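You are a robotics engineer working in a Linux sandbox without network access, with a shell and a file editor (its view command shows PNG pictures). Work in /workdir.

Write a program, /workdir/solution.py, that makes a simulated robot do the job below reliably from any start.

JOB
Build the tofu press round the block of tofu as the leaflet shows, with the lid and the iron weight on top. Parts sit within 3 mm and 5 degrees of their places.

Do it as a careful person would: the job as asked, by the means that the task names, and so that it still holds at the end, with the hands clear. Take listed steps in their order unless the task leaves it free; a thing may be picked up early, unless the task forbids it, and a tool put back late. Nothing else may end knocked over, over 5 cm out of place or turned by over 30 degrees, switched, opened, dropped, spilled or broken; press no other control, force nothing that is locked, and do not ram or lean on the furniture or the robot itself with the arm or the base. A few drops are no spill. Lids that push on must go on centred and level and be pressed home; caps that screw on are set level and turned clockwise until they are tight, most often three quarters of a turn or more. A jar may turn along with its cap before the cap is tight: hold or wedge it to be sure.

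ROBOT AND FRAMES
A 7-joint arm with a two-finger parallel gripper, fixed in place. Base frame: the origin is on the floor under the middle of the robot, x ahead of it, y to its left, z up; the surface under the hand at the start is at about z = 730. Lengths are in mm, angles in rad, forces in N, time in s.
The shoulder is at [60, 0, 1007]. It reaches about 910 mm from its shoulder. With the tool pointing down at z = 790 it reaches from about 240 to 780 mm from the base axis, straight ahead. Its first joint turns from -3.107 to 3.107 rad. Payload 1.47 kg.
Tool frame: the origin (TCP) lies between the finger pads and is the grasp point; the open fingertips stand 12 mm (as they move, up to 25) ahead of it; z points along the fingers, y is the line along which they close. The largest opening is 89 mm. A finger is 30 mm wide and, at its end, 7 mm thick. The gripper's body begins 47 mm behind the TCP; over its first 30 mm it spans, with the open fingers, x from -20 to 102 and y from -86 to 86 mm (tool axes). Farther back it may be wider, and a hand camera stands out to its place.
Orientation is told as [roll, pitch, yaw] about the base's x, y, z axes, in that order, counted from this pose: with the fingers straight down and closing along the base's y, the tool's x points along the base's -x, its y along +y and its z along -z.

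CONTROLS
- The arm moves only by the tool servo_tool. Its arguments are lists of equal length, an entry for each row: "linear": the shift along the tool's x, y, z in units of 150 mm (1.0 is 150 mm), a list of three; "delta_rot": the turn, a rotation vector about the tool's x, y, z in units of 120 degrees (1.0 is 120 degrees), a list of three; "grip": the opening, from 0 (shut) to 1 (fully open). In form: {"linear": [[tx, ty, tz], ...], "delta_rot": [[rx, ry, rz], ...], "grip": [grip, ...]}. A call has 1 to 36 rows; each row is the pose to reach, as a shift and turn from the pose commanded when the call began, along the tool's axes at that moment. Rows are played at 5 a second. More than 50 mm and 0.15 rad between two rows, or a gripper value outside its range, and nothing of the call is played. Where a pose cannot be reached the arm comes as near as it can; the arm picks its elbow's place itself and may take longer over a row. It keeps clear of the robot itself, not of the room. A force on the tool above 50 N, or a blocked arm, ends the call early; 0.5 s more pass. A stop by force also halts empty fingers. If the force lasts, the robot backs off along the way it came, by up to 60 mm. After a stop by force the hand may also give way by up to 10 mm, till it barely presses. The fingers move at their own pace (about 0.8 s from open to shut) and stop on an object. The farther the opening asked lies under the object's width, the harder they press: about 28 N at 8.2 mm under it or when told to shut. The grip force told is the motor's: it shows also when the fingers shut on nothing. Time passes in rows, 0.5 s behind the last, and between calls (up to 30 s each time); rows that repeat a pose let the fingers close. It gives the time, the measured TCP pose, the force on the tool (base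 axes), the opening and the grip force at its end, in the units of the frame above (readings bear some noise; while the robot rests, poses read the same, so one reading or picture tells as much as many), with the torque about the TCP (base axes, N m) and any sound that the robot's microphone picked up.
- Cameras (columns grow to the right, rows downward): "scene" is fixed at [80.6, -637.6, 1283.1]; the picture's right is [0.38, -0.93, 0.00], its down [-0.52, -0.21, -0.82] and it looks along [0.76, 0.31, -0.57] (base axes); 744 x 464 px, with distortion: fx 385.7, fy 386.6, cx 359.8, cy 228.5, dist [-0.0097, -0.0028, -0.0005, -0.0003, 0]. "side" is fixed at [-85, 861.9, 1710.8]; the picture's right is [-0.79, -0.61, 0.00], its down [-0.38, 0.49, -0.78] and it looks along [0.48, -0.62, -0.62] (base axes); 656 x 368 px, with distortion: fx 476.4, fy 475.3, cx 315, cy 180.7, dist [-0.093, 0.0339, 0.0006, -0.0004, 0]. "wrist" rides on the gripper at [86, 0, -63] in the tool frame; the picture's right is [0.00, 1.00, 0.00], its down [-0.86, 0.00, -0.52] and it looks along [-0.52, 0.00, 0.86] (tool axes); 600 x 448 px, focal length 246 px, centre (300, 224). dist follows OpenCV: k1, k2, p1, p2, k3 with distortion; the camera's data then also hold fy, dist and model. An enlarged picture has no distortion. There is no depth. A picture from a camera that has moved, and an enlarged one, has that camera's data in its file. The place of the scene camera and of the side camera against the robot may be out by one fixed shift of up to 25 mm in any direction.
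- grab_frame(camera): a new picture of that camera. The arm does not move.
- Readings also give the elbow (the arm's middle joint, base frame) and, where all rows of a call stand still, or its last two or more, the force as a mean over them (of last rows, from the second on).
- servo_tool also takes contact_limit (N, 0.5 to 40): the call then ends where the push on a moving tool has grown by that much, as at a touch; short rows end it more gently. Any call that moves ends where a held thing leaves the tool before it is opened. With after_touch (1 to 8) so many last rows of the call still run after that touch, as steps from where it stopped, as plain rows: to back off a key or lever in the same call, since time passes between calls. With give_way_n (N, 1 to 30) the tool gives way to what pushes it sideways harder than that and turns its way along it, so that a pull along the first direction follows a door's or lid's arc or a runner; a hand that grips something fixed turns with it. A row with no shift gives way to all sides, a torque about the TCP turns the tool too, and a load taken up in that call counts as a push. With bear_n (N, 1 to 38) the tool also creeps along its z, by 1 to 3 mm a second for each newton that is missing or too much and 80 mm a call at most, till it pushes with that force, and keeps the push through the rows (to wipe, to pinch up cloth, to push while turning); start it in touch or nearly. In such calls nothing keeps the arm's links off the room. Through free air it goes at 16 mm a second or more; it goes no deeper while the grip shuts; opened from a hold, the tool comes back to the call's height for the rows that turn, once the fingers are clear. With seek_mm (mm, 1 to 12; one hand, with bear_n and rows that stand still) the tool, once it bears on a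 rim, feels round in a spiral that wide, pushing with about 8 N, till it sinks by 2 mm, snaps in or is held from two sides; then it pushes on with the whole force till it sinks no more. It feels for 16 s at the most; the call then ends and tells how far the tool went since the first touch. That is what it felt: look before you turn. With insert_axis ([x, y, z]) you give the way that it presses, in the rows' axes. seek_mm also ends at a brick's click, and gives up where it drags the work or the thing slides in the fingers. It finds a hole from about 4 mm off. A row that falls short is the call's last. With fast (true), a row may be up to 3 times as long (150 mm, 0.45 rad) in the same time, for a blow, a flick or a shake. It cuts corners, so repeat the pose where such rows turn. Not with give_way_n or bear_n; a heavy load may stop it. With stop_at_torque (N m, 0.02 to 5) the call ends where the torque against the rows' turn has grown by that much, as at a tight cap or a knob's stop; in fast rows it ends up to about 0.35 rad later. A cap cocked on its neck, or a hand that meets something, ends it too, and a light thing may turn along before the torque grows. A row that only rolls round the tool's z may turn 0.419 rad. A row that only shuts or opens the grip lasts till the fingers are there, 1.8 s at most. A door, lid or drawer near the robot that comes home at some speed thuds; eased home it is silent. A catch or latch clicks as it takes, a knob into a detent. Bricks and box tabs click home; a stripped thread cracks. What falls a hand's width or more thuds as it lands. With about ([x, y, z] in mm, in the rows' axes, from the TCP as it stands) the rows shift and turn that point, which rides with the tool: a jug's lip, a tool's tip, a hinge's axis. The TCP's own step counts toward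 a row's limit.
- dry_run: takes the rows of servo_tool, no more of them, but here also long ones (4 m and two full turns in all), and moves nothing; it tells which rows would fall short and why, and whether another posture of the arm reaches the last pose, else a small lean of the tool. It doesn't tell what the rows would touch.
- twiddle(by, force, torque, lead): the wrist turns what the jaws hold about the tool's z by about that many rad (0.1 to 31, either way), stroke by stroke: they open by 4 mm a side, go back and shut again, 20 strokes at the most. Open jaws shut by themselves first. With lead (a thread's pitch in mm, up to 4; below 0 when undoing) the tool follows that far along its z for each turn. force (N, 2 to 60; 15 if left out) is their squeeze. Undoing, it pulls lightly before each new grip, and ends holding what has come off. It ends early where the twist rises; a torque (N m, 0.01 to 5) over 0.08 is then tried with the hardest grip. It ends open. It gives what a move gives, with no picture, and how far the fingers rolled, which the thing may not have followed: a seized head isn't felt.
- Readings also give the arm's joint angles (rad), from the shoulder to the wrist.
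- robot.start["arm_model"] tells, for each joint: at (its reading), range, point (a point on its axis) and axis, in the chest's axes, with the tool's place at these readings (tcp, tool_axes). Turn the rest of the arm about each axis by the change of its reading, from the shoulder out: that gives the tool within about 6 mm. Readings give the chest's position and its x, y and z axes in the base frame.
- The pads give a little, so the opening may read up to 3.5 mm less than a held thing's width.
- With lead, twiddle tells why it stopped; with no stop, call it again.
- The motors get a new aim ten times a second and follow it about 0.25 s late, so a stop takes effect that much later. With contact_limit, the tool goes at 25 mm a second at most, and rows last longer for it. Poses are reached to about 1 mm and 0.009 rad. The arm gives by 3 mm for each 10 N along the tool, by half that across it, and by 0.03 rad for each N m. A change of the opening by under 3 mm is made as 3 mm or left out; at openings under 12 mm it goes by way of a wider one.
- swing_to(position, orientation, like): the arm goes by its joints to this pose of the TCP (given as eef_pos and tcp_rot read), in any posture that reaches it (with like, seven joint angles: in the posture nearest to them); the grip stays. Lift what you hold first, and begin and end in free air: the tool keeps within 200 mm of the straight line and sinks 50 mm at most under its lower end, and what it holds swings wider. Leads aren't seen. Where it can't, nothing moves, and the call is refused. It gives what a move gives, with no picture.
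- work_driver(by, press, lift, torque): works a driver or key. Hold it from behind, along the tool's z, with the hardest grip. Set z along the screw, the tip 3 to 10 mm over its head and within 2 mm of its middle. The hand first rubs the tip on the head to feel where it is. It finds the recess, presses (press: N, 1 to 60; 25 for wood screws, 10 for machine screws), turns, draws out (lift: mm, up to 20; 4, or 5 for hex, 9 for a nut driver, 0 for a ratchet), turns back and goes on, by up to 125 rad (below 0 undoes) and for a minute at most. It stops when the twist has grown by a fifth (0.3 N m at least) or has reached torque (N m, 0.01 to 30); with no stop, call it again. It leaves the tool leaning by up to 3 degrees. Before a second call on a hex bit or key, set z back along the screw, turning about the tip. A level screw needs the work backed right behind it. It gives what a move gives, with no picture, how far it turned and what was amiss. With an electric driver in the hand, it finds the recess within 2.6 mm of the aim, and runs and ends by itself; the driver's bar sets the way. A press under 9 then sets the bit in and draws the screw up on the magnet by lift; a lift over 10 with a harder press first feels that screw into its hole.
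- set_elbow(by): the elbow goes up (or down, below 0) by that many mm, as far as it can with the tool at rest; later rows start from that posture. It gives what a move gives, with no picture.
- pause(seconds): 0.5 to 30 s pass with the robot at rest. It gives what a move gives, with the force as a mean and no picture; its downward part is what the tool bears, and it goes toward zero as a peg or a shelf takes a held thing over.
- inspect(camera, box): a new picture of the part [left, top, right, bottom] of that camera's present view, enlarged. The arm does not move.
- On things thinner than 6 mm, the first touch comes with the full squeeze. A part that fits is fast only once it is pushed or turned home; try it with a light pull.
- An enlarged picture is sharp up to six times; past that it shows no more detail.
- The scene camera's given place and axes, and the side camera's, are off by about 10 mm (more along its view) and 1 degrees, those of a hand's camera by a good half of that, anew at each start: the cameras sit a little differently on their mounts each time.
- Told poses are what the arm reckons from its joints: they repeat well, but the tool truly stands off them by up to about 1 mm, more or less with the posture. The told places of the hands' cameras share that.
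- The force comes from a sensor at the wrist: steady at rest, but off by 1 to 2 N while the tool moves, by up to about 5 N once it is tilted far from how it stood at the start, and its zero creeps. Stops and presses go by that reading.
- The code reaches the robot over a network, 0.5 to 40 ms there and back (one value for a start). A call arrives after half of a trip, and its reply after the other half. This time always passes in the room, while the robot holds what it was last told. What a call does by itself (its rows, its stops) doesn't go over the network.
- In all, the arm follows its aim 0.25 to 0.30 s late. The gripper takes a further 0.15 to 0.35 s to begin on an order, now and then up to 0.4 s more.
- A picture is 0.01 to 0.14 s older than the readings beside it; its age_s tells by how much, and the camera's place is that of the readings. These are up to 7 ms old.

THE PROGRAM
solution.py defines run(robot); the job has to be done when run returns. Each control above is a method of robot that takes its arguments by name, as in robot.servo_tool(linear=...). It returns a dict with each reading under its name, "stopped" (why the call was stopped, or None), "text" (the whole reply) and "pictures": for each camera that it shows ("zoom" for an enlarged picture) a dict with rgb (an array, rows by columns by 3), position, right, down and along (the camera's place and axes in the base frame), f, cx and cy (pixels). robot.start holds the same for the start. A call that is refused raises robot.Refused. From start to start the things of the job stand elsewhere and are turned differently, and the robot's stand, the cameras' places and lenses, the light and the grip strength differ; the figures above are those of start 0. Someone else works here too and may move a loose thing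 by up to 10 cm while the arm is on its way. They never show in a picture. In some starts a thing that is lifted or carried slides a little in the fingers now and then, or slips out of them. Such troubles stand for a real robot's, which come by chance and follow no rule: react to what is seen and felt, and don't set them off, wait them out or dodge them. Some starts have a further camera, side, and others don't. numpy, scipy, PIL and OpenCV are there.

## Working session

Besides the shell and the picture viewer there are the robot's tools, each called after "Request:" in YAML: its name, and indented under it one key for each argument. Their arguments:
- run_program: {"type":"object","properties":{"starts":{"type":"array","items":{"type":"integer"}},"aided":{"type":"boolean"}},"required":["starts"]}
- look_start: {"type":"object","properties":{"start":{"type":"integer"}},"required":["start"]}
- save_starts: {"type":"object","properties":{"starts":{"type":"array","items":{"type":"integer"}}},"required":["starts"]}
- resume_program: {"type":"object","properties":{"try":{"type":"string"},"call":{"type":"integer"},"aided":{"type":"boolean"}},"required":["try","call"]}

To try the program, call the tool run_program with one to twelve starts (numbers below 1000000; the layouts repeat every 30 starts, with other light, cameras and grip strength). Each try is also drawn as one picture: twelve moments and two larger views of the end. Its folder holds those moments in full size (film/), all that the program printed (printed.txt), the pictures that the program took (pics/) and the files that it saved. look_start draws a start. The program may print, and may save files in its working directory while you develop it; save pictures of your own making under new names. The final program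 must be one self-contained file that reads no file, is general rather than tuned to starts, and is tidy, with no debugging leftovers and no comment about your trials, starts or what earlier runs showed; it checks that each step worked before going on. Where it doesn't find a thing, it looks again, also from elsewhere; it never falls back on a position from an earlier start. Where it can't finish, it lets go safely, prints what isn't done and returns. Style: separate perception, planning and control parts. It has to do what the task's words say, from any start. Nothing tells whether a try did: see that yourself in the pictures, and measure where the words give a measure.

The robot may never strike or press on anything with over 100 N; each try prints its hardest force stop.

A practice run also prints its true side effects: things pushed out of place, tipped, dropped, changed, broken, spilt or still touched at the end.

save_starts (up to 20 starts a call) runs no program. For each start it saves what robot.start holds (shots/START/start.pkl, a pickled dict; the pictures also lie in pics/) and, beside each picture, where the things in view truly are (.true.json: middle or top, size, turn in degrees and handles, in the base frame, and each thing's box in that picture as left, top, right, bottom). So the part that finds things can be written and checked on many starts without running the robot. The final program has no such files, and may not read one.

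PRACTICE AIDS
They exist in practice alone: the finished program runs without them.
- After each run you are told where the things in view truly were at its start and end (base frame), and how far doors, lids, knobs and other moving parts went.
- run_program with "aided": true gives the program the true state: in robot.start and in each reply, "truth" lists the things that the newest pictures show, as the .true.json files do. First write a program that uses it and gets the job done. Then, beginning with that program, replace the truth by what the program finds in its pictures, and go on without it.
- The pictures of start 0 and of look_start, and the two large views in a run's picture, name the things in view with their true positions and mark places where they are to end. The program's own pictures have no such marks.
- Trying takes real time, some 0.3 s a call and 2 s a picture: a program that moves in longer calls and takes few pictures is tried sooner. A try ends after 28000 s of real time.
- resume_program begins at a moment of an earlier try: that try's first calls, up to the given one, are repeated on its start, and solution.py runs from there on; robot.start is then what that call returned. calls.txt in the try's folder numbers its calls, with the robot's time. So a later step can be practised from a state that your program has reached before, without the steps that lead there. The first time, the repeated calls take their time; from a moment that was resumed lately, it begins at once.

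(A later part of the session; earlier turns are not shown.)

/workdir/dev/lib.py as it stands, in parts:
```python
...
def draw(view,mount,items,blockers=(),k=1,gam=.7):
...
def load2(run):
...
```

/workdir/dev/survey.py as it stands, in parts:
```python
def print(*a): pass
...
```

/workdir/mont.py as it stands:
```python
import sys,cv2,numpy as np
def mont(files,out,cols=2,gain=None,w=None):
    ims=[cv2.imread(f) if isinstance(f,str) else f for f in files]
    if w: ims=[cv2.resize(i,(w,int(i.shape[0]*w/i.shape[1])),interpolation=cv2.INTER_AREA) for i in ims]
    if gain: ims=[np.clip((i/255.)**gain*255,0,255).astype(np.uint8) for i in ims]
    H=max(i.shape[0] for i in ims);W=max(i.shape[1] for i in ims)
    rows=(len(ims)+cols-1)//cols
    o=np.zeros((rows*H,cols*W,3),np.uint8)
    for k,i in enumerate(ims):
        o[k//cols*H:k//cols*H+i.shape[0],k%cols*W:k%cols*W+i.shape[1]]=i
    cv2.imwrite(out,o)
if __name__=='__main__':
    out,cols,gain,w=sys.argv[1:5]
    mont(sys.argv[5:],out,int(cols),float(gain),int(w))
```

```bash
cd /workdir && grep -n "SNAP\|Trouble in\|^> take \|^> shove\|^> rub\|bear_n\|^> give\|TRUTH\|^> set_down\|^> insert" runs/063_start121/log.txt | cut -c1-200 | head -24
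```

```text
4:   TRUTH long mould board [584.0, 463.0, 777.0] -61.0 tilt 8
5:   TRUTH short mould board [489.0, 411.0, 773.0] -61.0 tilt 0
150:SNAP 9
156:> shove long board
157:> rub long board
161:   #16 servo rows 22 {'bear_n': 3.5} t274.7 pos [582.4 390.2 810.7] F [-2.3 -0.2  3. ] w 0.0 gf 22.1   err (-0.30 -0.07 5.30 | 0.00 0.11 -0.00)
167:   TRUTH long mould board [572.0, 426.0, 775.0] -62.0 tilt 47
168:   TRUTH long mould board [590.0, 462.0, 778.0] -62.0 tilt 10
352:SNAP 27
358:> take long board insert w9.0 grasp (14.37 -0.00 12.50 | -46.59 0.00 173.87)(0.00 4.09 0.13 | -3.00 0.00 0.00) spare 11 [595.22 463.92 817.35] yaw 118.25 tilt 9.12
368:! Trouble in take the long board is not between the fingers
385:SNAP 51
391:> take long board rest w17.6 grasp (-76.20 24.42 -20.85 | -76.58 76.58 64.26)(0.00 0.00 0.00 | 0.00 0.00 0.00) spare 217 [595.51 438.31 803.05] yaw 118.12 tilt 45.89
403:   TRUTH long mould board [572.0, 426.0, 881.0] -62.0 tilt 45
405:> set_down long board
410:   TRUTH long mould board [362.0, -320.0, 826.0] -30.0 tilt 90
413:   TRUTH long mould board [361.0, -320.0, 766.0] -30.0 tilt 90
421:SNAP 82
424:   TRUTH long mould board [360.0, -320.0, 734.0] -30.0 tilt 90
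429:> take long board insert w9.0 grasp (-20.00 0.00 9.32 | 0.00 0.00 0.00)(0.00 6.82 0.10 | -5.00 0.00 0.00) spare 14 [593.20 463.30 816.44] yaw 118.17 tilt 7.46
437:   TRUTH long mould board [571.0, 448.0, 888.0] -62.0 tilt 4
439:> insert long board
441:   TRUTH long mould board [502.0, 129.0, 879.0] 72.0 tilt 3
444:   TRUTH long mould board [503.0, 129.0, 854.0] 72.0 tilt 3
```

```bash
cd /workdir; sed -n '145,420p' runs/061_start126/log.txt | grep -v "search\|leaning_f\|astray" | cut -c1-200 | head -70; sed -n '150,420p' runs/061_start126/log.txt | grep "search\|leaning_f\|astray" | awk '{print $2,$6,$8,$9,$10,$11,$13,$15}' | sort -k2 -r | head -12
```

```text
> set_down long board
> unfold long board
   #92 servo rows 19 {'contact_limit': 10.0} t600.2 pos [ 303.3  346.8 1099.9] F [ 0.  -0.4 -0.4] w 17.6 gf 28.0   err (-0.73 -0.65 -0.07 | 0.06 0.00 -0.01)
   #93 swing rows 0  t601.9 pos [ 316.6  361.5 1099.8] F [-0.3 -0.4 -0.3] w 17.6 gf 28.3  
   #94 servo rows 12  t604.5 pos [335.1 304.7 920.5] F [-0.4 -0.6  0.7] w 0.0 gf 22.3 stopped in row 10: the held thing left the tool; the commanded pose is now the measured one ['heard: thud'] err (-
! Trouble in set_down the long board slipped out of the fingers
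> recover long board
> draw_back long board
   #96 servo rows 2  t607.3 pos [334.9 304.7 920.3] F [-0.4 -0.6  0.4] w 19.8 gf 0.0   err (0.05 -0.17 0.22 | -0.00 -0.00 0.00)
   #97 servo rows 11 {'contact_limit': 10.0} t610.0 pos [348.9 326.9 949.9] F [ 0.  -0.4  0.4] w 19.8 gf 0.1   err (0.15 -0.21 0.66 | -0.00 -0.00 0.00)
> take_stock long board
> views_round long board
   #98 servo rows 21  t614.9 pos [ 392.4  230.9 1032.6] F [ 0.1 -0.4  0.2] w 14.1 gf 0.0   err (0.09 -0.22 -0.04 | -0.01 -0.01 0.08)
   TRUTH long mould board [327.0, 229.0, 734.0] -21.0 tilt 90
   #101 servo rows 15  t619.7 pos [ 394.5  246.4 1033.4] F [-0.1 -0.7  0.3] w 14.1 gf 0.1   err (0.24 -0.11 -0.88 | -0.23 -0.01 -0.04)
   #104 servo rows 15  t624.6 pos [ 379.4  251.3 1032.2] F [-0.2 -0.5  0.1] w 14.1 gf 0.0   err (0.39 -0.00 0.32 | 0.12 0.24 -0.02)
  fit162 track long board sc 0.08 n 499 [380.56 237.59 928.36] yaw -32.48 tilt 12.90 d (-2.31 -3.95 -1.43 | 3.16 -5.81 0.56) 
  fit163 track short board sc 0.70 n 147 [637.84 226.82 806.22] yaw -91.81 tilt 0.53 d (-0.99 -0.21 -0.32 | -0.40 -0.33 -0.75) 
  fit164 track short board sc 0.68 n 151 [637.72 226.66 806.28] yaw -91.67 tilt 0.03 d (-0.83 -0.32 -0.26 | -0.01 -0.03 -0.60) 
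  fit165 track short board sc 0.74 n 226 [586.67 227.36 805.56] yaw -91.11 tilt 1.17 d (0.33 0.58 -0.75 | -1.05 0.37 0.19) 
  fit166 track short board sc 0.72 n 225 [586.35 227.53 805.94] yaw -91.25 tilt 0.09 d (0.18 0.27 -0.37 | -0.09 -0.01 0.05) 
  fit167 track long board sc 0.11 n 165 [513.29 -49.54 814.75] yaw 4.31 tilt 3.90 d (-1.47 -11.22 -10.73 | 0.76 -3.83 2.36) 
  fit168 track long board sc 0.09 n 166 [517.46 -39.03 824.22] yaw 0.03 tilt 0.01 d (3.06 -0.86 -1.26 | -0.00 0.01 -1.95) 
  fit223 track long board sc 0.23 n 374 [332.92 208.76 774.29] yaw -128.41 tilt 80.73 d (-5.90 5.07 -0.14 | -3.22 -1.35 -0.83) 
  fit224 track long board sc 0.22 n 386 [405.24 180.85 762.95] yaw -127.70 tilt 97.17 d (-4.23 -3.31 0.45 | 1.19 1.16 0.43) 
  fit303 fit_seated long board sc 0.67 n 207 [511.94 35.24 823.54] yaw -177.27 tilt 1.35 d (0.21 -0.36 -0.01 | 0.76 1.03 0.76) 
  HOME forget_knocked long board True (0.78 -0.05 -1.91 | -0.89 -1.00 0.75)
> survey long board
   #107 servo rows 3  t638.0 pos [ 379.6  251.  1099.8] F [-0.3 -0.6 -0.2] w 14.1 gf 0.0   err (-0.03 0.08 0.22 | -0.03 0.18 0.05)
   #108 servo rows 27  t644.1 pos [ 567.4   10.1 1049.4] F [ 0.  -0.4  0.3] w 14.1 gf 0.0   err (0.45 0.74 -0.54 | -0.23 0.14 0.18)
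   #109 servo rows 5  t645.8 pos [ 599.2  -30.6 1040.4] F [-0.2 -0.4  0.5] w 14.1 gf 0.1   err (0.64 0.58 -0.21 | 0.05 -0.24 0.26)
   #112 servo rows 12  t650.1 pos [ 599.7 -329.9 1040.3] F [ 0.2 -0.5  0.6] w 14.1 gf 0.0   err (0.02 -0.11 -0.15 | 0.23 -0.25 0.03)
   #115 servo rows 27  t657.4 pos [ 599.1 -258.9 1040.1] F [-0.1 -0.3  0.2] w 14.1 gf 0.1   err (0.32 -0.51 0.05 | -0.17 0.03 -0.15)
   #116 servo rows 4  t658.7 pos [ 599.3 -249.8 1040.7] F [-0.2 -0.9  0.1] w 14.1 gf 0.1   err (0.21 -0.22 -0.56 | -0.28 -0.09 -0.06)
   #119 servo rows 12  t663.0 pos [ 599.8   30.1 1040. ] F [ 0.  -0.6  0.4] w 14.1 gf 0.2   err (-0.00 0.26 0.17 | -0.17 -0.14 0.05)
   #122 servo rows 12  t667.3 pos [ 598.7  330.6 1039.7] F [-0.3 -0.5  0.5] w 14.1 gf 0.2   err (0.75 -0.67 0.51 | 0.01 -0.09 0.06)
   #125 servo rows 27  t674.6 pos [ 599.5  259.9 1039.6] F [-0.3 -0.5  0.4] w 14.1 gf 0.1   err (-0.37 -0.30 0.61 | 0.12 -0.14 0.06)
   #126 servo rows 4  t676.0 pos [ 599.7  250.6 1040.3] F [ 0.  -0.4  0.4] w 14.1 gf 0.0   err (-0.45 -0.33 -0.08 | -0.11 -0.14 -0.37)
  fit304 track long board sc 0.15 n 564 [515.40 -40.56 822.44] yaw 1.34 tilt 4.99 d (0.95 -2.33 -3.04 | 4.79 1.46 -0.70) 
  fit305 track long board sc 0.15 n 580 [515.82 -40.30 823.14] yaw 1.37 tilt 0.04 d (1.38 -2.08 -2.34 | 0.02 0.03 -0.61) 
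  fit360 track long board sc 0.11 n 1070 [356.32 259.89 744.24] yaw 173.65 tilt 86.62 d (4.73 0.17 1.29 | 0.42 -2.22 2.83) 
  fit361 track long board sc 0.13 n 973 [354.09 180.99 735.60] yaw 171.82 tilt 95.38 d (10.60 2.07 -0.14 | -1.25 3.46 -3.09) 
  fit362 track long board sc 0.25 n 491 [336.20 670.72 724.60] yaw 0.88 tilt 92.86 d (-0.66 9.79 15.17 | 2.03 -5.24 -0.38) 
  fit363 track long board sc 0.23 n 691 [330.83 592.12 728.79] yaw -1.56 tilt 86.38 d (-0.05 -12.38 -14.32 | 1.34 2.66 2.25) 
  fit364 track long board sc 0.28 n 601 [381.11 593.59 728.46] yaw -0.85 tilt 77.11 d (-5.48 -10.45 -15.58 | -5.44 0.47 4.24) 
  fit365 track long board sc 0.26 n 465 [380.94 670.83 723.32] yaw 0.47 tilt 93.89 d (-8.16 5.64 14.79 | 3.52 -2.24 -3.05) 
  fit483 track long board sc 0.38 n 219 [511.61 34.83 822.96] yaw 179.95 tilt 6.85 d (0.32 -0.41 -0.40 | 0.52 3.98 -2.45) 
SNAP 128
> shove long board
> rub long board
   #129 servo rows 14  t710.6 pos [511.5  34.2 897.7] F [-0.1 -0.2  0.4] w 0.0 gf 22.5   err (0.41 0.68 -0.28 | 0.09 -0.29 0.08)
   #130 servo rows 12 {'contact_limit': 3.0} t713.6 pos [511.2  34.4 851.9] F [ 0.1 -0.4  0.4] w 0.0 gf 22.9   err (0.11 0.48 0.52 | 0.03 -0.29 0.08)
   #131 servo rows 16 {'contact_limit': 2.0} t715.2 pos [511.4  34.6 850.6] F [ 0.2 -0.5  0.2] w 0.0 gf 22.2 stopped in row 5: the force on the tool changed by as much as was asked; the commanded pose
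   #132 servo rows 22 {'bear_n': 3.5} t720.1 pos [446.6  34.6 850.2] F [ 1.7 -0.9  4.1] w 0.0 gf 22.4   err (0.20 0.06 0.40 | -0.06 0.40 -0.00)
   #133 servo rows 5  t721.7 pos [445.8  34.6 900.2] F [-0.1 -0.5 -0.1] w 0.0 gf 22.5   err (-0.80 0.00 -0.00 | 0.11 -0.11 0.00)
> take_stock long board
> views_round long board
   #134 servo rows 5  t723.3 pos [446.5  34.9 949.9] F [ 0.  -0.6  0.2] w 0.0 gf 22.7   err (0.10 -0.30 -0.34 | 0.09 0.03 -0.00)
   #135 servo rows 14  t726.7 pos [ 449.3   22.9 1031.9] F [ 0.1 -0.5  0.2] w 14.1 gf 0.0   err (0.35 -0.10 0.64 | -0.11 0.32 0.00)
   #138 servo rows 15  t731.5 pos [ 458.4   35.8 1032.2] F [ 0.  -0.6  0. ] w 14.1 gf 0.1   err (0.20 0.06 0.30 | -0.25 -0.11 -0.39)
   #141 servo rows 15  t736.4 pos [ 447.8   47.7 1031.9] F [-0.1 -0.5  0.2] w 14.1 gf 0.1   err (0.85 0.41 0.57 | 0.00 -0.07 -0.20)
  fit484 track_press press sc 0.57 n 1019 [512.45 -1.64 755.67] yaw 2.07 tilt 0.38 d (-0.66 0.19 0.20 | 0.09 -0.38 0.09) 
  fit485 track short board sc 0.68 n 225 [585.59 227.19 806.71] yaw -90.96 tilt 0.28 d (0.36 -0.76 0.77 | -0.12 0.20 0.29) 
search 0.68 541 [313.38 192.04 732.25] -20.39 94.68
search 0.68 541 [313.32 191.98 732.49] -20.39 93.82
search 0.68 205 [511.83 35.54 823.82] -177.06 2.61
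search 0.67 541 [313.38 192.03 732.44] -20.40 94.31
search 0.67 541 [313.35 192.01 732.40] -20.37 94.23
search 0.67 206 [511.85 35.34 823.68] 2.87 2.00
search 0.67 205 [511.83 35.49 823.82] 2.91 2.20
search 0.63 209 [512.59 34.83 823.07] 2.06 0.10
search 0.59 686 [512.21 34.58 823.69] 2.18 0.46
search 0.59 678 [512.41 34.61 823.64] 2.15 0.12
search 0.55 1142 [313.24 191.95 732.90] -20.29 90.61
search 0.54 1142 [313.58 192.07 732.20] -20.29 96.01
```

```bash
cd /workdir && PYTHONPATH=$PYTHONPATH:/workdir python3 - <<'P'
exec(open('/workdir/dev/lib.py').read())
P,F=load2('061_start126')
idx=[i for i,p in enumerate(P) if 95<=p['n']<=135 and not p['zoom']]
print(idx,[P[i]['n'] for i in idx])
ims=[draw(P[i]['view'],None,[]) for i in idx[:6]]
mont(ims,'pics/sf.png',3)
P
```

```text
[23, 24, 25, 26, 27, 28, 29, 30, 31] [100, 103, 106, 111, 114, 118, 121, 124, 128]
```

View /workdir/pics/sf.png

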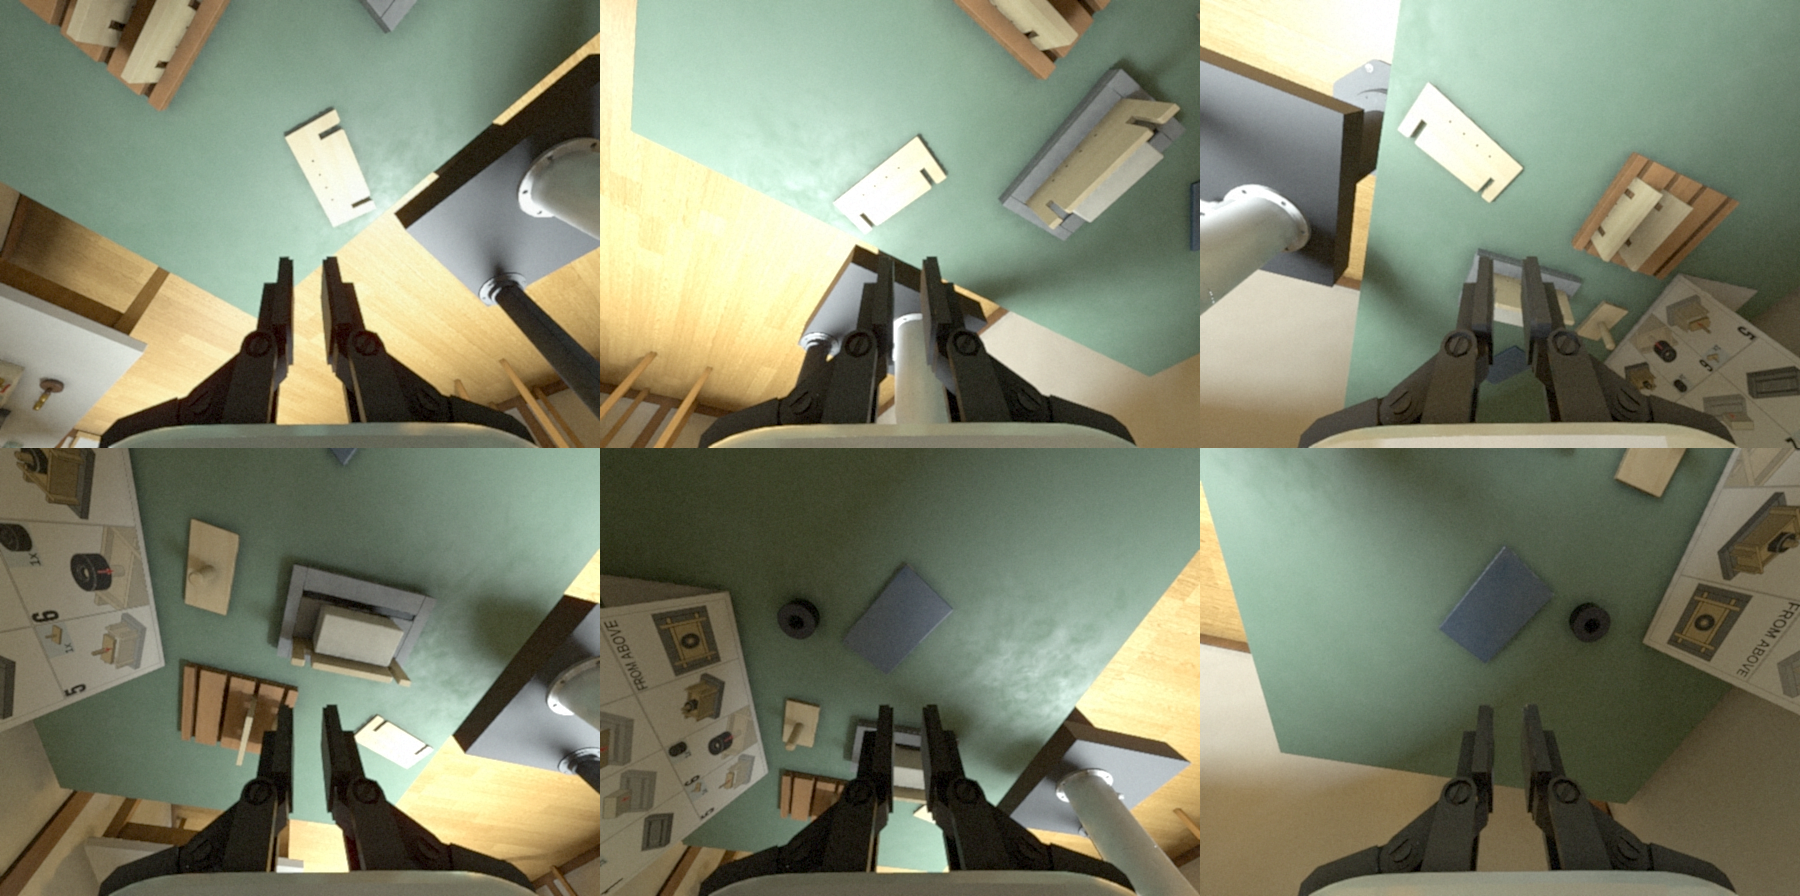

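```bash
cd /workdir; ls; wc -l parts/*.py; cat mk.sh; cat parts/35_colour.py
```

```text
cl
dev
lg
mk.sh
mont.py
parts
parts_bak42
parts_bak52
parts_bak54
parts_old
pics
runs
shots
sm
solution.py
solution_safe55.py
st.py
st2.py
start0
   120 parts/10_geometry.py
   216 parts/20_models.py
   196 parts/30_fit.py
    57 parts/35_colour.py
   187 parts/40_find.py
   415 parts/45_scene.py
    93 parts/50_kin.py
   146 parts/55_grips.py
   260 parts/60_plan.py
   164 parts/70_arm.py
   480 parts/80_job.py
  2334 total
#!/bin/bash
# mk.sh [final]
cd /workdir
python3 - "$@" <<'P'
import glob,sys
s='\n\n\n'.join(open(f).read().strip('\n') for f in sorted(glob.glob('parts/*.py')))+'\n'
if 'final' not in sys.argv: s+=open('dev/hook.py').read()
for a in sys.argv[1:]:
    if a!='final': s+=open(a).read()
compile(s,'solution.py','exec');open('solution.py','w').write(s)
P
# =============================================================================
# Perception: colours
# =============================================================================

COARSE = 2


def log_colours(view):
    """A coarse picture of log brightness, redness and blueness."""
    red, green, blue = np.moveaxis(np.log(view.blurred(0.8)[::COARSE, ::COARSE] + 4), 2, 0)
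    return np.dstack([green, red - green, blue - green])


def table_mask(view, grey):
    """Where the green table top shows, judged against the slab's grey in a way that holds in warm and in cold light."""
    green = (log_colours(view) - grey) @ (0, 1, 0.5) < -0.14
    return cv2.erode(green.astype(np.float32), np.ones((3, 3)))


def tints(view, grey):
    """The log colours, each taken against the table top near it, so that the light there drops out."""
    if view.tints is None:
        colours, bare = log_colours(view), table_mask(view, grey)
        small = cv2.resize(np.dstack([colours * bare[..., None], bare]), None, fx=0.25, fy=0.25, interpolation=cv2.INTER_AREA)
        near = cv2.resize(sum(cv2.GaussianBlur(small, (0, 0), s) / s ** 2 for s in (2, 6, 20)), bare.shape[::-1])
        view.tints = colours - near[..., :3] / (near[..., 3:] + 1e-12)
    return view.tints


def looks_like_wood(bright, red, blue):
    return (bright > -0.95) & (red > 0.17) & (red < 0.48) & ((red - blue > 0.17) | (bright > 0.7))


def looks_right(shape, tint):
    """Whether a tint can be that of the part."""
    bright, red, blue = tint
    if shape is RING:
        return bright < -0.45
    if shape is TOFU:
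        return 0.1 < red < 0.31 and -0.06 < red - blue < 0.35 and bright + 2 * (red - blue) > 0.38
    return looks_like_wood(*tint)


def values_at(points, view, mount, image, blockers=()):
    """What a coarse picture holds at some points, a row for each; NaN where they do not show."""
    pixels, depth = view.project(mount, points)
    boxes = view.covers(3.0) + list(blockers)
    free = view.inside(pixels) & (depth > 20) & ~hidden(points, (view.tool @ mount)[:3, 3], boxes)
    column, row = np.round(pixels * free[:, None] / COARSE).astype(int).T
    return np.where(free[:, None], image[row, column].reshape(len(points), -1), np.nan)


def median_at(points, views, mount, images, blockers=()):
    """The median of what some coarse pictures hold at these points, or None if none of them shows."""
    seen = np.vstack([values_at(points, view, mount, image, blockers) for view, image in zip(views, images)])
    seen = seen[~np.isnan(seen[:, 0])]
    return np.median(seen, axis=0) if len(seen) else None
```

```bash
cd /workdir; cat parts/45_scene.py
```

```text
# =============================================================================
# Perception: what is where
# =============================================================================

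ON_TABLE = (12, 12, 1.0, FIXED, FIXED, 0.15)
STANDING = (12, 12, 2.5, 0.003, 0.003, 0.15)
LOOSE = (12, 12, 10, 0.15, 0.15, 0.15)
ANY_HEIGHT = (12, 12, 12, FIXED, FIXED, 0.15)
UNCALIBRATED = (12, 12, 12, 0.03, 0.03, 0.15)
BUILT_IN = (3, 3, 1.2, 0.003, 0.003, 0.03)
SEATED = (3, 3, 2, 0.02, 0.03, 0.05)
ON_SLAB = (4, 4, 0.7, 0.005, 0.005, 0.05)
UNMOVED = (0.3, 0.2, 1, 0.002, 0.005, 0.005)
UNDER_WALLS = (2, 2, 1, 0.002, 0.002, 0.01)
WIDE_REACHES = (10, 6, 3, 1.5, 1.5)
NEAR_REACHES = (5, 3, 1.5, 1.5)
SLIDES = [(sink, swing) for swing in (0, -7, 7) for sink in (0, 4, 9, 14)]
LEANINGS = [shift(0, y, z) @ turn(X, deg(roll)) for y, z in ((0, 0), (-7, -4), (7, -4)) for roll in range(-54, 55, 9)]

# The ways a part may lie, the usual one first: (roll in degrees, height over the table).
BOARD_RESTS = ((0, 8), (0, 0), (90, 0), (90, 20), (110, 0), (70, 0), (0, 24), (22, 18), (45, 16))
RESTS = {
    TOFU: ((0, 4), (0, 26), (90, 4)),
    LONG: BOARD_RESTS,
    SHORT: BOARD_RESTS,
    LID: ((0, 0), (0, 16), (0, 74), (0, 96), (110, 0)),
    RING: ((0, 0), (0, 12), (0, 26), (0, 90), (90, 0)),
}


class Part:
    """A part of the press: where it is, and the places on the slab that it may take."""

    def __init__(self, shape, places):
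        self.shape, self.places = shape, places
        self.name = shape.name
        self.pose = None
        self.place = None
        self.failed_grips = []
        self.misfits = self.shoves = 0

    def corners(self):
        return self.shape.corners(self.pose)


def face_points(shape, pose):
    """Points spread over the part's upper face."""
    up = np.argmax(np.abs(pose[2, :3]))
    spread = [np.linspace(-0.33, 0.33, 4) if k != up else [0.5 * np.sign(pose[2, up])] for k in range(3)]
    return carry(pose, np.array(list(itertools.product(*spread))) * shape.size - Z * shape.size[2] / 2)


def middle_of(shape, pose):
    return carry(pose, -Z * shape.size[2] / 2)


def flipped(shape, pose):
    """The same outline, upside down."""
    return pose @ about(-Z * shape.size[2] / 2, turn(X, np.pi))


def levelled(pose, z=None):
    return level(pose[0, 3], pose[1, 3], pose[2, 3] if z is None else z, yaw_of(pose))


def facing(pose, like):
    """The pose of a symmetric thing, or that pose turned end for end, whichever is nearer to another."""
    return pose @ turn(Z, np.pi * (pose[:3, 0] @ like[:3, 0] < 0))


def is_home(shape, pose, goal, slack=1.0):
    """Whether a part is in its place, with some margin left for what the pictures cannot tell."""
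    miss = (middle_of(shape, pose) - middle_of(shape, goal)) / slack
    angle = (tilt_of(pose) if shape is RING else gap(facing(pose, goal), goal)[1]) / slack
    return np.hypot(*miss[:2]) < (1.8 if shape is RING else 2.2) and -4.5 < miss[2] < 2.3 and angle < deg(1.6 if shape in BOARDS else 3.5)


def area_round(pose, reach):
    return [(centre - reach, centre + reach) for centre in pose[:2, 3]]


class Scene:
    def __init__(self):
        self.mount = NOMINAL_MOUNT
        self.table = TABLE_Z
        self.slab = self.rack = self.leaflet = self.grey = None
        self.spots = []
        wall, lid = LONG.size[2] - GROOVE_DEPTH, TOFU_HEIGHT + LID_THICKNESS
        self.tofu = Part(TOFU, [shift(z=TOFU_HEIGHT)])
        grooves = [shift(0, s * GROOVE_Y, wall) for s in (-1, 1)]
        slots = [level(s * SLOT_X, 0, wall, deg(90)) for s in (-1, 1)]
        self.boards = [Part(LONG, grooves), Part(LONG, grooves), Part(SHORT, slots), Part(SHORT, slots)]
        self.lid = Part(LID, [shift(z=lid)])
        self.ring = Part(RING, [shift(z=lid + RING_HEIGHT)])
        self.parts = [self.tofu, *self.boards, self.lid, self.ring]
        self.racked = [(board, place) for board, (_, place) in zip(self.boards, RACK_PLACES)]
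        self.press_lost = False

    def placed(self):
        return [part for part in self.parts if part.place is not None]

    def loose(self):
        return [part for part in self.parts if part.place is None]

    def missing(self):
        return ["slab"] * self.press_lost + [part.name for part in self.parts if part.pose is None]

    def free_places(self, part):
        taken = [other.place for other in self.placed()]
        return [place for place in part.places if not any(place is t for t in taken)]

    def set_slab(self, pose):
        """The parts that are built in move with the slab."""
        for part in self.placed():
            part.pose = pose @ inverse(self.slab) @ part.pose
        self.slab = pose

    def boxes(self, without=(), grow=0.0):
        """Everything known that stands on the table."""
        things = [(SLAB, self.slab), (RACK, self.rack)] + [(p.shape, p.pose) for p in self.parts if p not in without]
        boxes = [b for shape, pose in things if pose is not None and shape not in without
                 for b in shape.boxes(pose, grow)]
        if self.leaflet is not None:
            sheet = self.leaflet @ rigid(np.c_[X, np.cross(LEAFLET_UP, X), LEAFLET_UP])
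            boxes.append((sheet @ shift(0, 20, 150), np.array([210, 22, 150]) + grow))
        return boxes

    def press(self):
        """The slab with the parts that are built in, as one shape."""
        members = [(part.shape, inverse(self.slab) @ part.pose) for part in self.placed()]
        return joined("press", SLAB.size, [(SLAB, np.eye(4)), *members])

    # ---- following things from picture to picture

    def is_upended(self, board, fit, views, blockers):
        """Whether the views show a board's slots on the other side from where the fit has them."""
        def evidence(pose):
            total = 0.0
            for edges in filter(len, (Edges(view, self.mount, board.slots, pose, blockers) for view in views)):
                edges.search(2.0)
                total += edges.weight @ (edges.misses(self.mount, pose, 1.2)[1] - 0.5 * max(fit.score, 0.55))
            return total

        return evidence(flipped(board, fit.pose)) > evidence(fit.pose) + 3

    def track(self, part, views, guess=None, reaches=WIDE_REACHES):
        """Fits a part near where it was last seen. A rigid part is taken as upright if that fits as well."""
        guess = part.pose if guess is None else guess
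        blockers = self.boxes([part], 1.5)
        fit = fit_shape(part.shape, guess, views, self.mount, LOOSE, blockers, reaches)
        if part.shape in BOARDS and fit.score > 0.4 and self.is_upended(part.shape, fit, views, blockers):
            guess = flipped(part.shape, fit.pose)
            fit = fit_shape(part.shape, guess, views, self.mount, LOOSE, blockers, NEAR_REACHES)
        if part.shape is not TOFU and min(tilt_of(guess), tilt_of(fit.pose)) < deg(4):
            start = levelled(guess if tilt_of(guess) < deg(4) else fit.pose)
            upright = fit_shape(part.shape, start, views, self.mount, STANDING, blockers, reaches)
            if upright.score > fit.score - 0.04:
                return upright
        return fit

    def track_held(self, part, view, grip):
        """Fits a part between the pads, where it can only slide and swing.

        Tofu is as narrow as the grip. The lid's edges are easily taken for those
        of the walls behind it, so it counts as unmoved unless a slide fits far better.
        """
        shape = make_tofu(view.opening) if part.shape is TOFU else part.shape
        pose = view.tool @ inverse(grip.squared(inverse(part.pose) @ view.tool))
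        across = view.tool[:3, 1]
        up = max(pose[:3, :3].T, key=lambda axis: abs(axis[2]) - abs(axis @ across))
        up = up * np.sign(up[2])
        pads = rigid(np.c_[np.cross(across, up), across, up], carry(view.tool, Z * (fingertip(view.opening) - 10)))
        held = inverse(pads) @ pose
        model = joined(shape.name, shape.size, [(shape, held)])
        freedom = (5, 1.2, 4, grip.play, 0.08, 0.1 if shape is LID else grip.play + 0.008)
        blockers, best = self.boxes([part], 1.0), None
        for sink, swing in SLIDES:
            guess = pads @ turn(Y, deg(swing)) @ shift(z=-sink)
            fit = fit_shape(model, guess, [view], self.mount, freedom, blockers, (6, 3, 1.5, 1.5))
            if fit.seen > 15 and (best is None or fit.score > best.score + 0.02):
                best = fit
            if best and best.score > 0.72 and gap(pads, best.pose)[0] < 2.5:
                break
        if best and shape is LID:
            unmoved = fit_shape(model, pads, [view], self.mount, UNMOVED, blockers, (1.5, 1.5))
            best = unmoved if unmoved.score > best.score - 0.15 else best
        if best:
            best.pose = best.pose @ held
        return best

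    def track_press(self, views, least=0.45):
        """Fits the slab with what is built on it. Returns whether it is about where it was."""
        anchor = levelled(self.slab, self.table + SLAB_HEIGHT)
        fit = fit_shape(self.press(), self.slab, views, self.mount, BUILT_IN,
                        self.boxes([SLAB, *self.placed()], 2.0), NEAR_REACHES, anchor=anchor)
        found = fit.score >= (0.5 if len(views) == 1 else least)
        if found:
            self.set_slab(fit.pose)
        return found

    def track_slab(self, views, least=0.65):
        """Fits the slab by itself, in views that show it on both sides of the walls, since these may lean."""
        fit = fit_shape(SLAB, levelled(self.slab), views, self.mount, UNDER_WALLS, self.boxes([SLAB], 1.0), (3, 2, 1.5))
        found = fit.score > least and fit.seen > 22
        if found:
            self.slab = fit.pose
        return found

    # ---- calibrating

    def sight_slab(self, view, area):
        """Where the slab seems to be in one view. Before the camera is calibrated, it may seem higher or lower."""
        best = None
        for guess in TableMap([view], self.mount, area).candidates(SLAB, shift(z=self.table + SLAB_HEIGHT), np.pi, 2):
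            for share in (0, 0.05, -0.05):
                start = shift(*share * (view.tool @ self.mount - guess)[:3, 3]) @ guess
                start = fit_shape(SLAB, start, [view], self.mount, ANY_HEIGHT, (), (12, 8, 4)).pose
                fit = fit_shape(SLAB, start, [view], self.mount, UNCALIBRATED, (), (4, 2, 1.5))
                if fit.seen > 100 and fit.score > (best.score if best else 0.36):
                    best = fit
        return best

    def spot_slab(self, views):
        fits = [fit for fit in (self.sight_slab(view, WORK_AREA) for view in views) if fit]
        if fits:
            self.slab = levelled(max(fits, key=lambda fit: fit.score * min(fit.seen, 250)).pose, TABLE_Z + SLAB_HEIGHT)
        return bool(fits)

    def calibrate(self, close_views, wide_views):
        """Finds how the hand camera sits on its mount, and the table's height, from the views of the slab that agree."""
        sightings = [(view, self.sight_slab(view, area_round(self.slab, 160))) for view in close_views]
        sightings = [(view, facing(fit.pose, self.slab)) for view, fit in sightings if fit and fit.score > 0.5]
        for subset in itertools.chain(*(itertools.combinations(sightings, count) for count in (5, 4, 3))):
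            mount, slab, error = hand_eye(*zip(*subset), self.slab)
            if error < 0.6:
                break
        else:
            return False
        fit = fit_shape(SLAB, slab, close_views + wide_views, mount, (20, 20, 0.2, FIXED, FIXED, 0.1), (),
                        (3, 2, 1.5, 1.5), (3, 3, 3, 0.006, 0.006, 0.006))
        if fit.score < 0.35:
            return False
        self.slab, self.mount, self.table = fit.pose, fit.mount, fit.pose[2, 3] - SLAB_HEIGHT
        middle = carry(self.slab, [(x, y, 0) for x in range(-45, 46, 15) for y in (-18, -8, 8, 18)])
        self.grey = median_at(middle, close_views, self.mount, map(log_colours, close_views))
        return True

    # ---- searching

    def search(self, table_map, shape, rest, sweep, freedom=ON_TABLE, without=(), count=3):
        """Fits of the likeliest places of a shape, the best first."""
        blockers = self.boxes([shape, *without], 1.5)
        fits = [fit_shape(shape, guess, table_map.views, self.mount, freedom, blockers, (8, 4, 2, 1.5))
                for guess in table_map.candidates(shape, raised(rest, self.table), sweep, count)]
        return sorted((fit for fit in fits if fit.seen > 15), key=lambda fit: -fit.score)

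    def find_press(self, table_map):
        """Finds the slab again, with what is built on it or else by itself."""
        for shape, hiding in ((self.press(), [SLAB, *self.placed()]), (SLAB, self.placed())):
            fits = self.search(table_map, shape, shift(z=SLAB_HEIGHT), 2 * np.pi, without=hiding)
            if fits and fits[0].score > 0.45:
                self.set_slab(facing(fits[0].pose, self.slab))
                return True
        return False

    def find_leaflet(self, table_map):
        fits = self.search(table_map, LEAFLET, np.eye(4), 2 * np.pi)
        if fits and fits[0].score > 0.35:
            self.leaflet = fits[0].pose

    def find_rack(self, table_map):
        """Finds the rack, with the boards that last stood in it."""
        members = [(RACK, np.eye(4))] + [(board.shape, place) for board, place in self.racked]
        fits = self.search(table_map, joined(RACK.name, RACK.size, members), shift(z=RACK.size[2]), 2 * np.pi,
                           without=[RACK, *self.boards])
        if fits and fits[0].score > 0.42:
            self.rack = fits[0].pose
            for board, place in self.racked:
                if board.pose is None:
                    board.pose = self.rack @ place

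    def merit(self, part, fit, views):
        """The score of a fit; less if the colour is wrong, and none if it is mostly hidden or inside another thing."""
        shape, others = part.shape, self.boxes([part])
        points = np.vstack([face_points(shape, fit.pose), middle_of(shape, fit.pose)])
        tint = median_at(points[:-1], views, self.mount, [tints(view, self.grey) for view in views], others)
        solids = self.boxes([part, self.lid]) if shape is RING else others
        sunk = depth_inside(points, solids) > 2.5 or shape.corners(fit.pose)[:, 2].min() < self.table - 6
        in_view = sum(Edges(view, self.mount, shape, fit.pose, ()).weight.sum() for view in views)
        if sunk or tint is None or fit.seen < max(15, 0.25 * in_view):
            return 0.0
        return fit.score - 0.28 * (not looks_right(shape, tint))

    def fits_of(self, part, table_map):
        """Lists of fits: in the part's own places, in each way that it may lie, and as a wooden one may have fallen."""
        shape = part.shape
        yield [self.track(part, table_map.views, self.slab @ place) for place in self.free_places(part)]
        for roll, height in RESTS[shape]:
            sweep = 2 * np.pi if roll else np.pi * (shape is not RING)
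            freedom = LOOSE if roll or height > 8 or shape is TOFU else STANDING
            yield self.search(table_map, shape, shape.lying(turn(X, deg(roll)), height), sweep, freedom, [part], 6)
        if shape not in (TOFU, RING):
            wood = WoodMap(table_map, self.grey, self.boxes([part, RACK, SLAB], 2.5))
            yield [self.track(part, table_map.views, guess) for guess in wood.candidates(shape)]

    def leaning_fits(self, part, views, ranking):
        """Fits of a board whose top edge is where one of the best fits so far has it, but which leans otherwise."""
        tops = []
        for merit, pose in ranking:
            if merit > 0.25 and tilt_of(pose) < deg(60) and all(gap(pose, top)[0] > 7 for top in tops):
                tops.append(levelled(pose))
        return [fit_shape(part.shape, top @ leaning, views, self.mount, LOOSE, self.boxes([part], 1.5), NEAR_REACHES)
                for top in tops[:4] for leaning in LEANINGS]

    def ranked(self, part, views, fits, ranking):
        """The (merit, pose) pairs of earlier and new fits, the best first. A new one must be clearly better to lead."""
        merged = sorted([*ranking, *((self.merit(part, fit, views), fit.pose) for fit in fits)], key=lambda pair: -pair[0])
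        return merged if merged[0][0] > ranking[0][0] + 0.02 else [ranking[0], *merged]

    def find_part(self, part, table_map, margin):
        """Takes the fit of most merit; a good upright one ends the search."""
        shape, views, ranking = part.shape, table_map.views, [(0.0, None)]
        least = 0.42 if shape in (LID, RING) else 0.52
        for fits in self.fits_of(part, table_map):
            ranking = self.ranked(part, views, fits, ranking)
            if ranking[0][0] > least + 0.1 and tilt_of(ranking[0][1]) < deg(10):
                break
        if shape in BOARDS and ranking[0][0] < 0.7:
            ranking = self.ranked(part, views, self.leaning_fits(part, views, ranking), ranking)
        merit, pose = ranking[0]
        if merit > least + margin:
            part.pose, part.failed_grips = self.track(part, views, pose, NEAR_REACHES).pose, []

    def find_missing(self, table_map, margin=0.0):
        """Searches for everything whose place is not known. With a margin, only clear fits of the parts count."""
        if self.press_lost:
            self.press_lost = not self.find_press(table_map)
        if self.leaflet is None:
            self.find_leaflet(table_map)
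        if self.rack is None:
            self.find_rack(table_map)
        for part in self.loose():
            if part.pose is None:
                self.find_part(part, table_map, margin)

    def forget_moved(self, views, centre, held=None):
        """Follows what has been pushed a little near a place, and forgets where the things that have gone were."""
        def near(pose):
            return pose is not None and np.hypot(*(pose - centre)[:2, 3]) < 260

        if near(self.slab):
            self.press_lost = not (self.track_press(views) or self.track_slab(views, 0.42) or self.track_press(views, 0.35))
        loose = [part for part in self.loose() if part is not held and part.pose is not None]
        if near(self.rack):
            places = [(part, inverse(self.rack) @ part.pose) for part in loose if part.shape in BOARDS]
            self.racked = [(b, place) for b, place in places if tilt_of(place) < 0.1 and np.abs(place[:3, 3]).max() < 85]
            fit = fit_shape(RACK, self.rack, views, self.mount, ON_TABLE, self.boxes([RACK], 1.5), WIDE_REACHES)
            self.rack = fit.pose if fit.score > 0.4 else None
        for part in loose:
            if near(part.pose):
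                fit = self.track(part, views)
                if fit.seen > 15:
                    part.pose = fit.pose if self.merit(part, fit, views) > 0.5 else None

    def forget_knocked(self, views):
        """No longer counts as built in the walls that have been knocked out of their places."""
        for board in self.boards:
            if board.place is not None:
                fit = self.fit_seated(board, views)
                if fit.seen > 60 and (fit.score < 0.4 or not is_home(board.shape, fit.pose, self.slab @ board.place, 2.2)):
                    board.place = board.pose = None

    def tofu_shows(self):
        """Whether the tofu is on the slab, and nothing but the walls near it."""
        covers = [part for part in (*self.loose(), self.lid)
                  if np.all(np.abs(carry(inverse(self.slab), middle_of(part.shape, part.pose))[:2]) < (110, 75))]
        return self.tofu.place is not None and not covers

    # ---- judging

    def adopt(self, part):
        """Counts a loose part as built in if it sits in one of its free places; with less margin after misfits."""
        for place in self.free_places(part):
            if is_home(part.shape, part.pose, self.slab @ place, np.clip(0.85 + 0.15 * part.misfits, 1.0, 1.3)):
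                part.place, part.pose = place, facing(self.slab @ place, part.pose)
                return True
        return False

    def fit_seated(self, part, views):
        return fit_shape(part.shape, part.pose, views, self.mount, SEATED, self.boxes([part], 1.0), NEAR_REACHES)

    def track_seated(self, part, views):
        """Fits a part that should be in the press. Returns whether the views show it."""
        fit = self.fit_seated(part, views)
        if fit.score >= 0.45:
            part.pose = fit.pose
        return fit.score >= 0.45

    def tofu_miss(self, views):
        """How far the tofu on the slab lies from its place, or None if the views do not show it."""
        tofu, home = self.tofu, self.slab @ self.tofu.place
        best = None
        for guess in (tofu.pose, *(home @ shift(x) for x in (0, -10, 10, -20, 20, -30, 30))):
            fit = fit_shape(TOFU, guess, views, self.mount, ON_SLAB, self.boxes([tofu], 1.0), (6, 3, 1.5, 1.5))
            if fit.score > (best.score if best else 0.55):
                best = fit
            if fit.score > 0.8:
                break
        if best is None:
            return None
        tofu.pose = levelled(best.pose, home[2, 3])
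        return (tofu.pose - home)[:3, 3]

    def confirm(self, part, views):
        return self.track_seated(part, views) and self.adopt(part)
```

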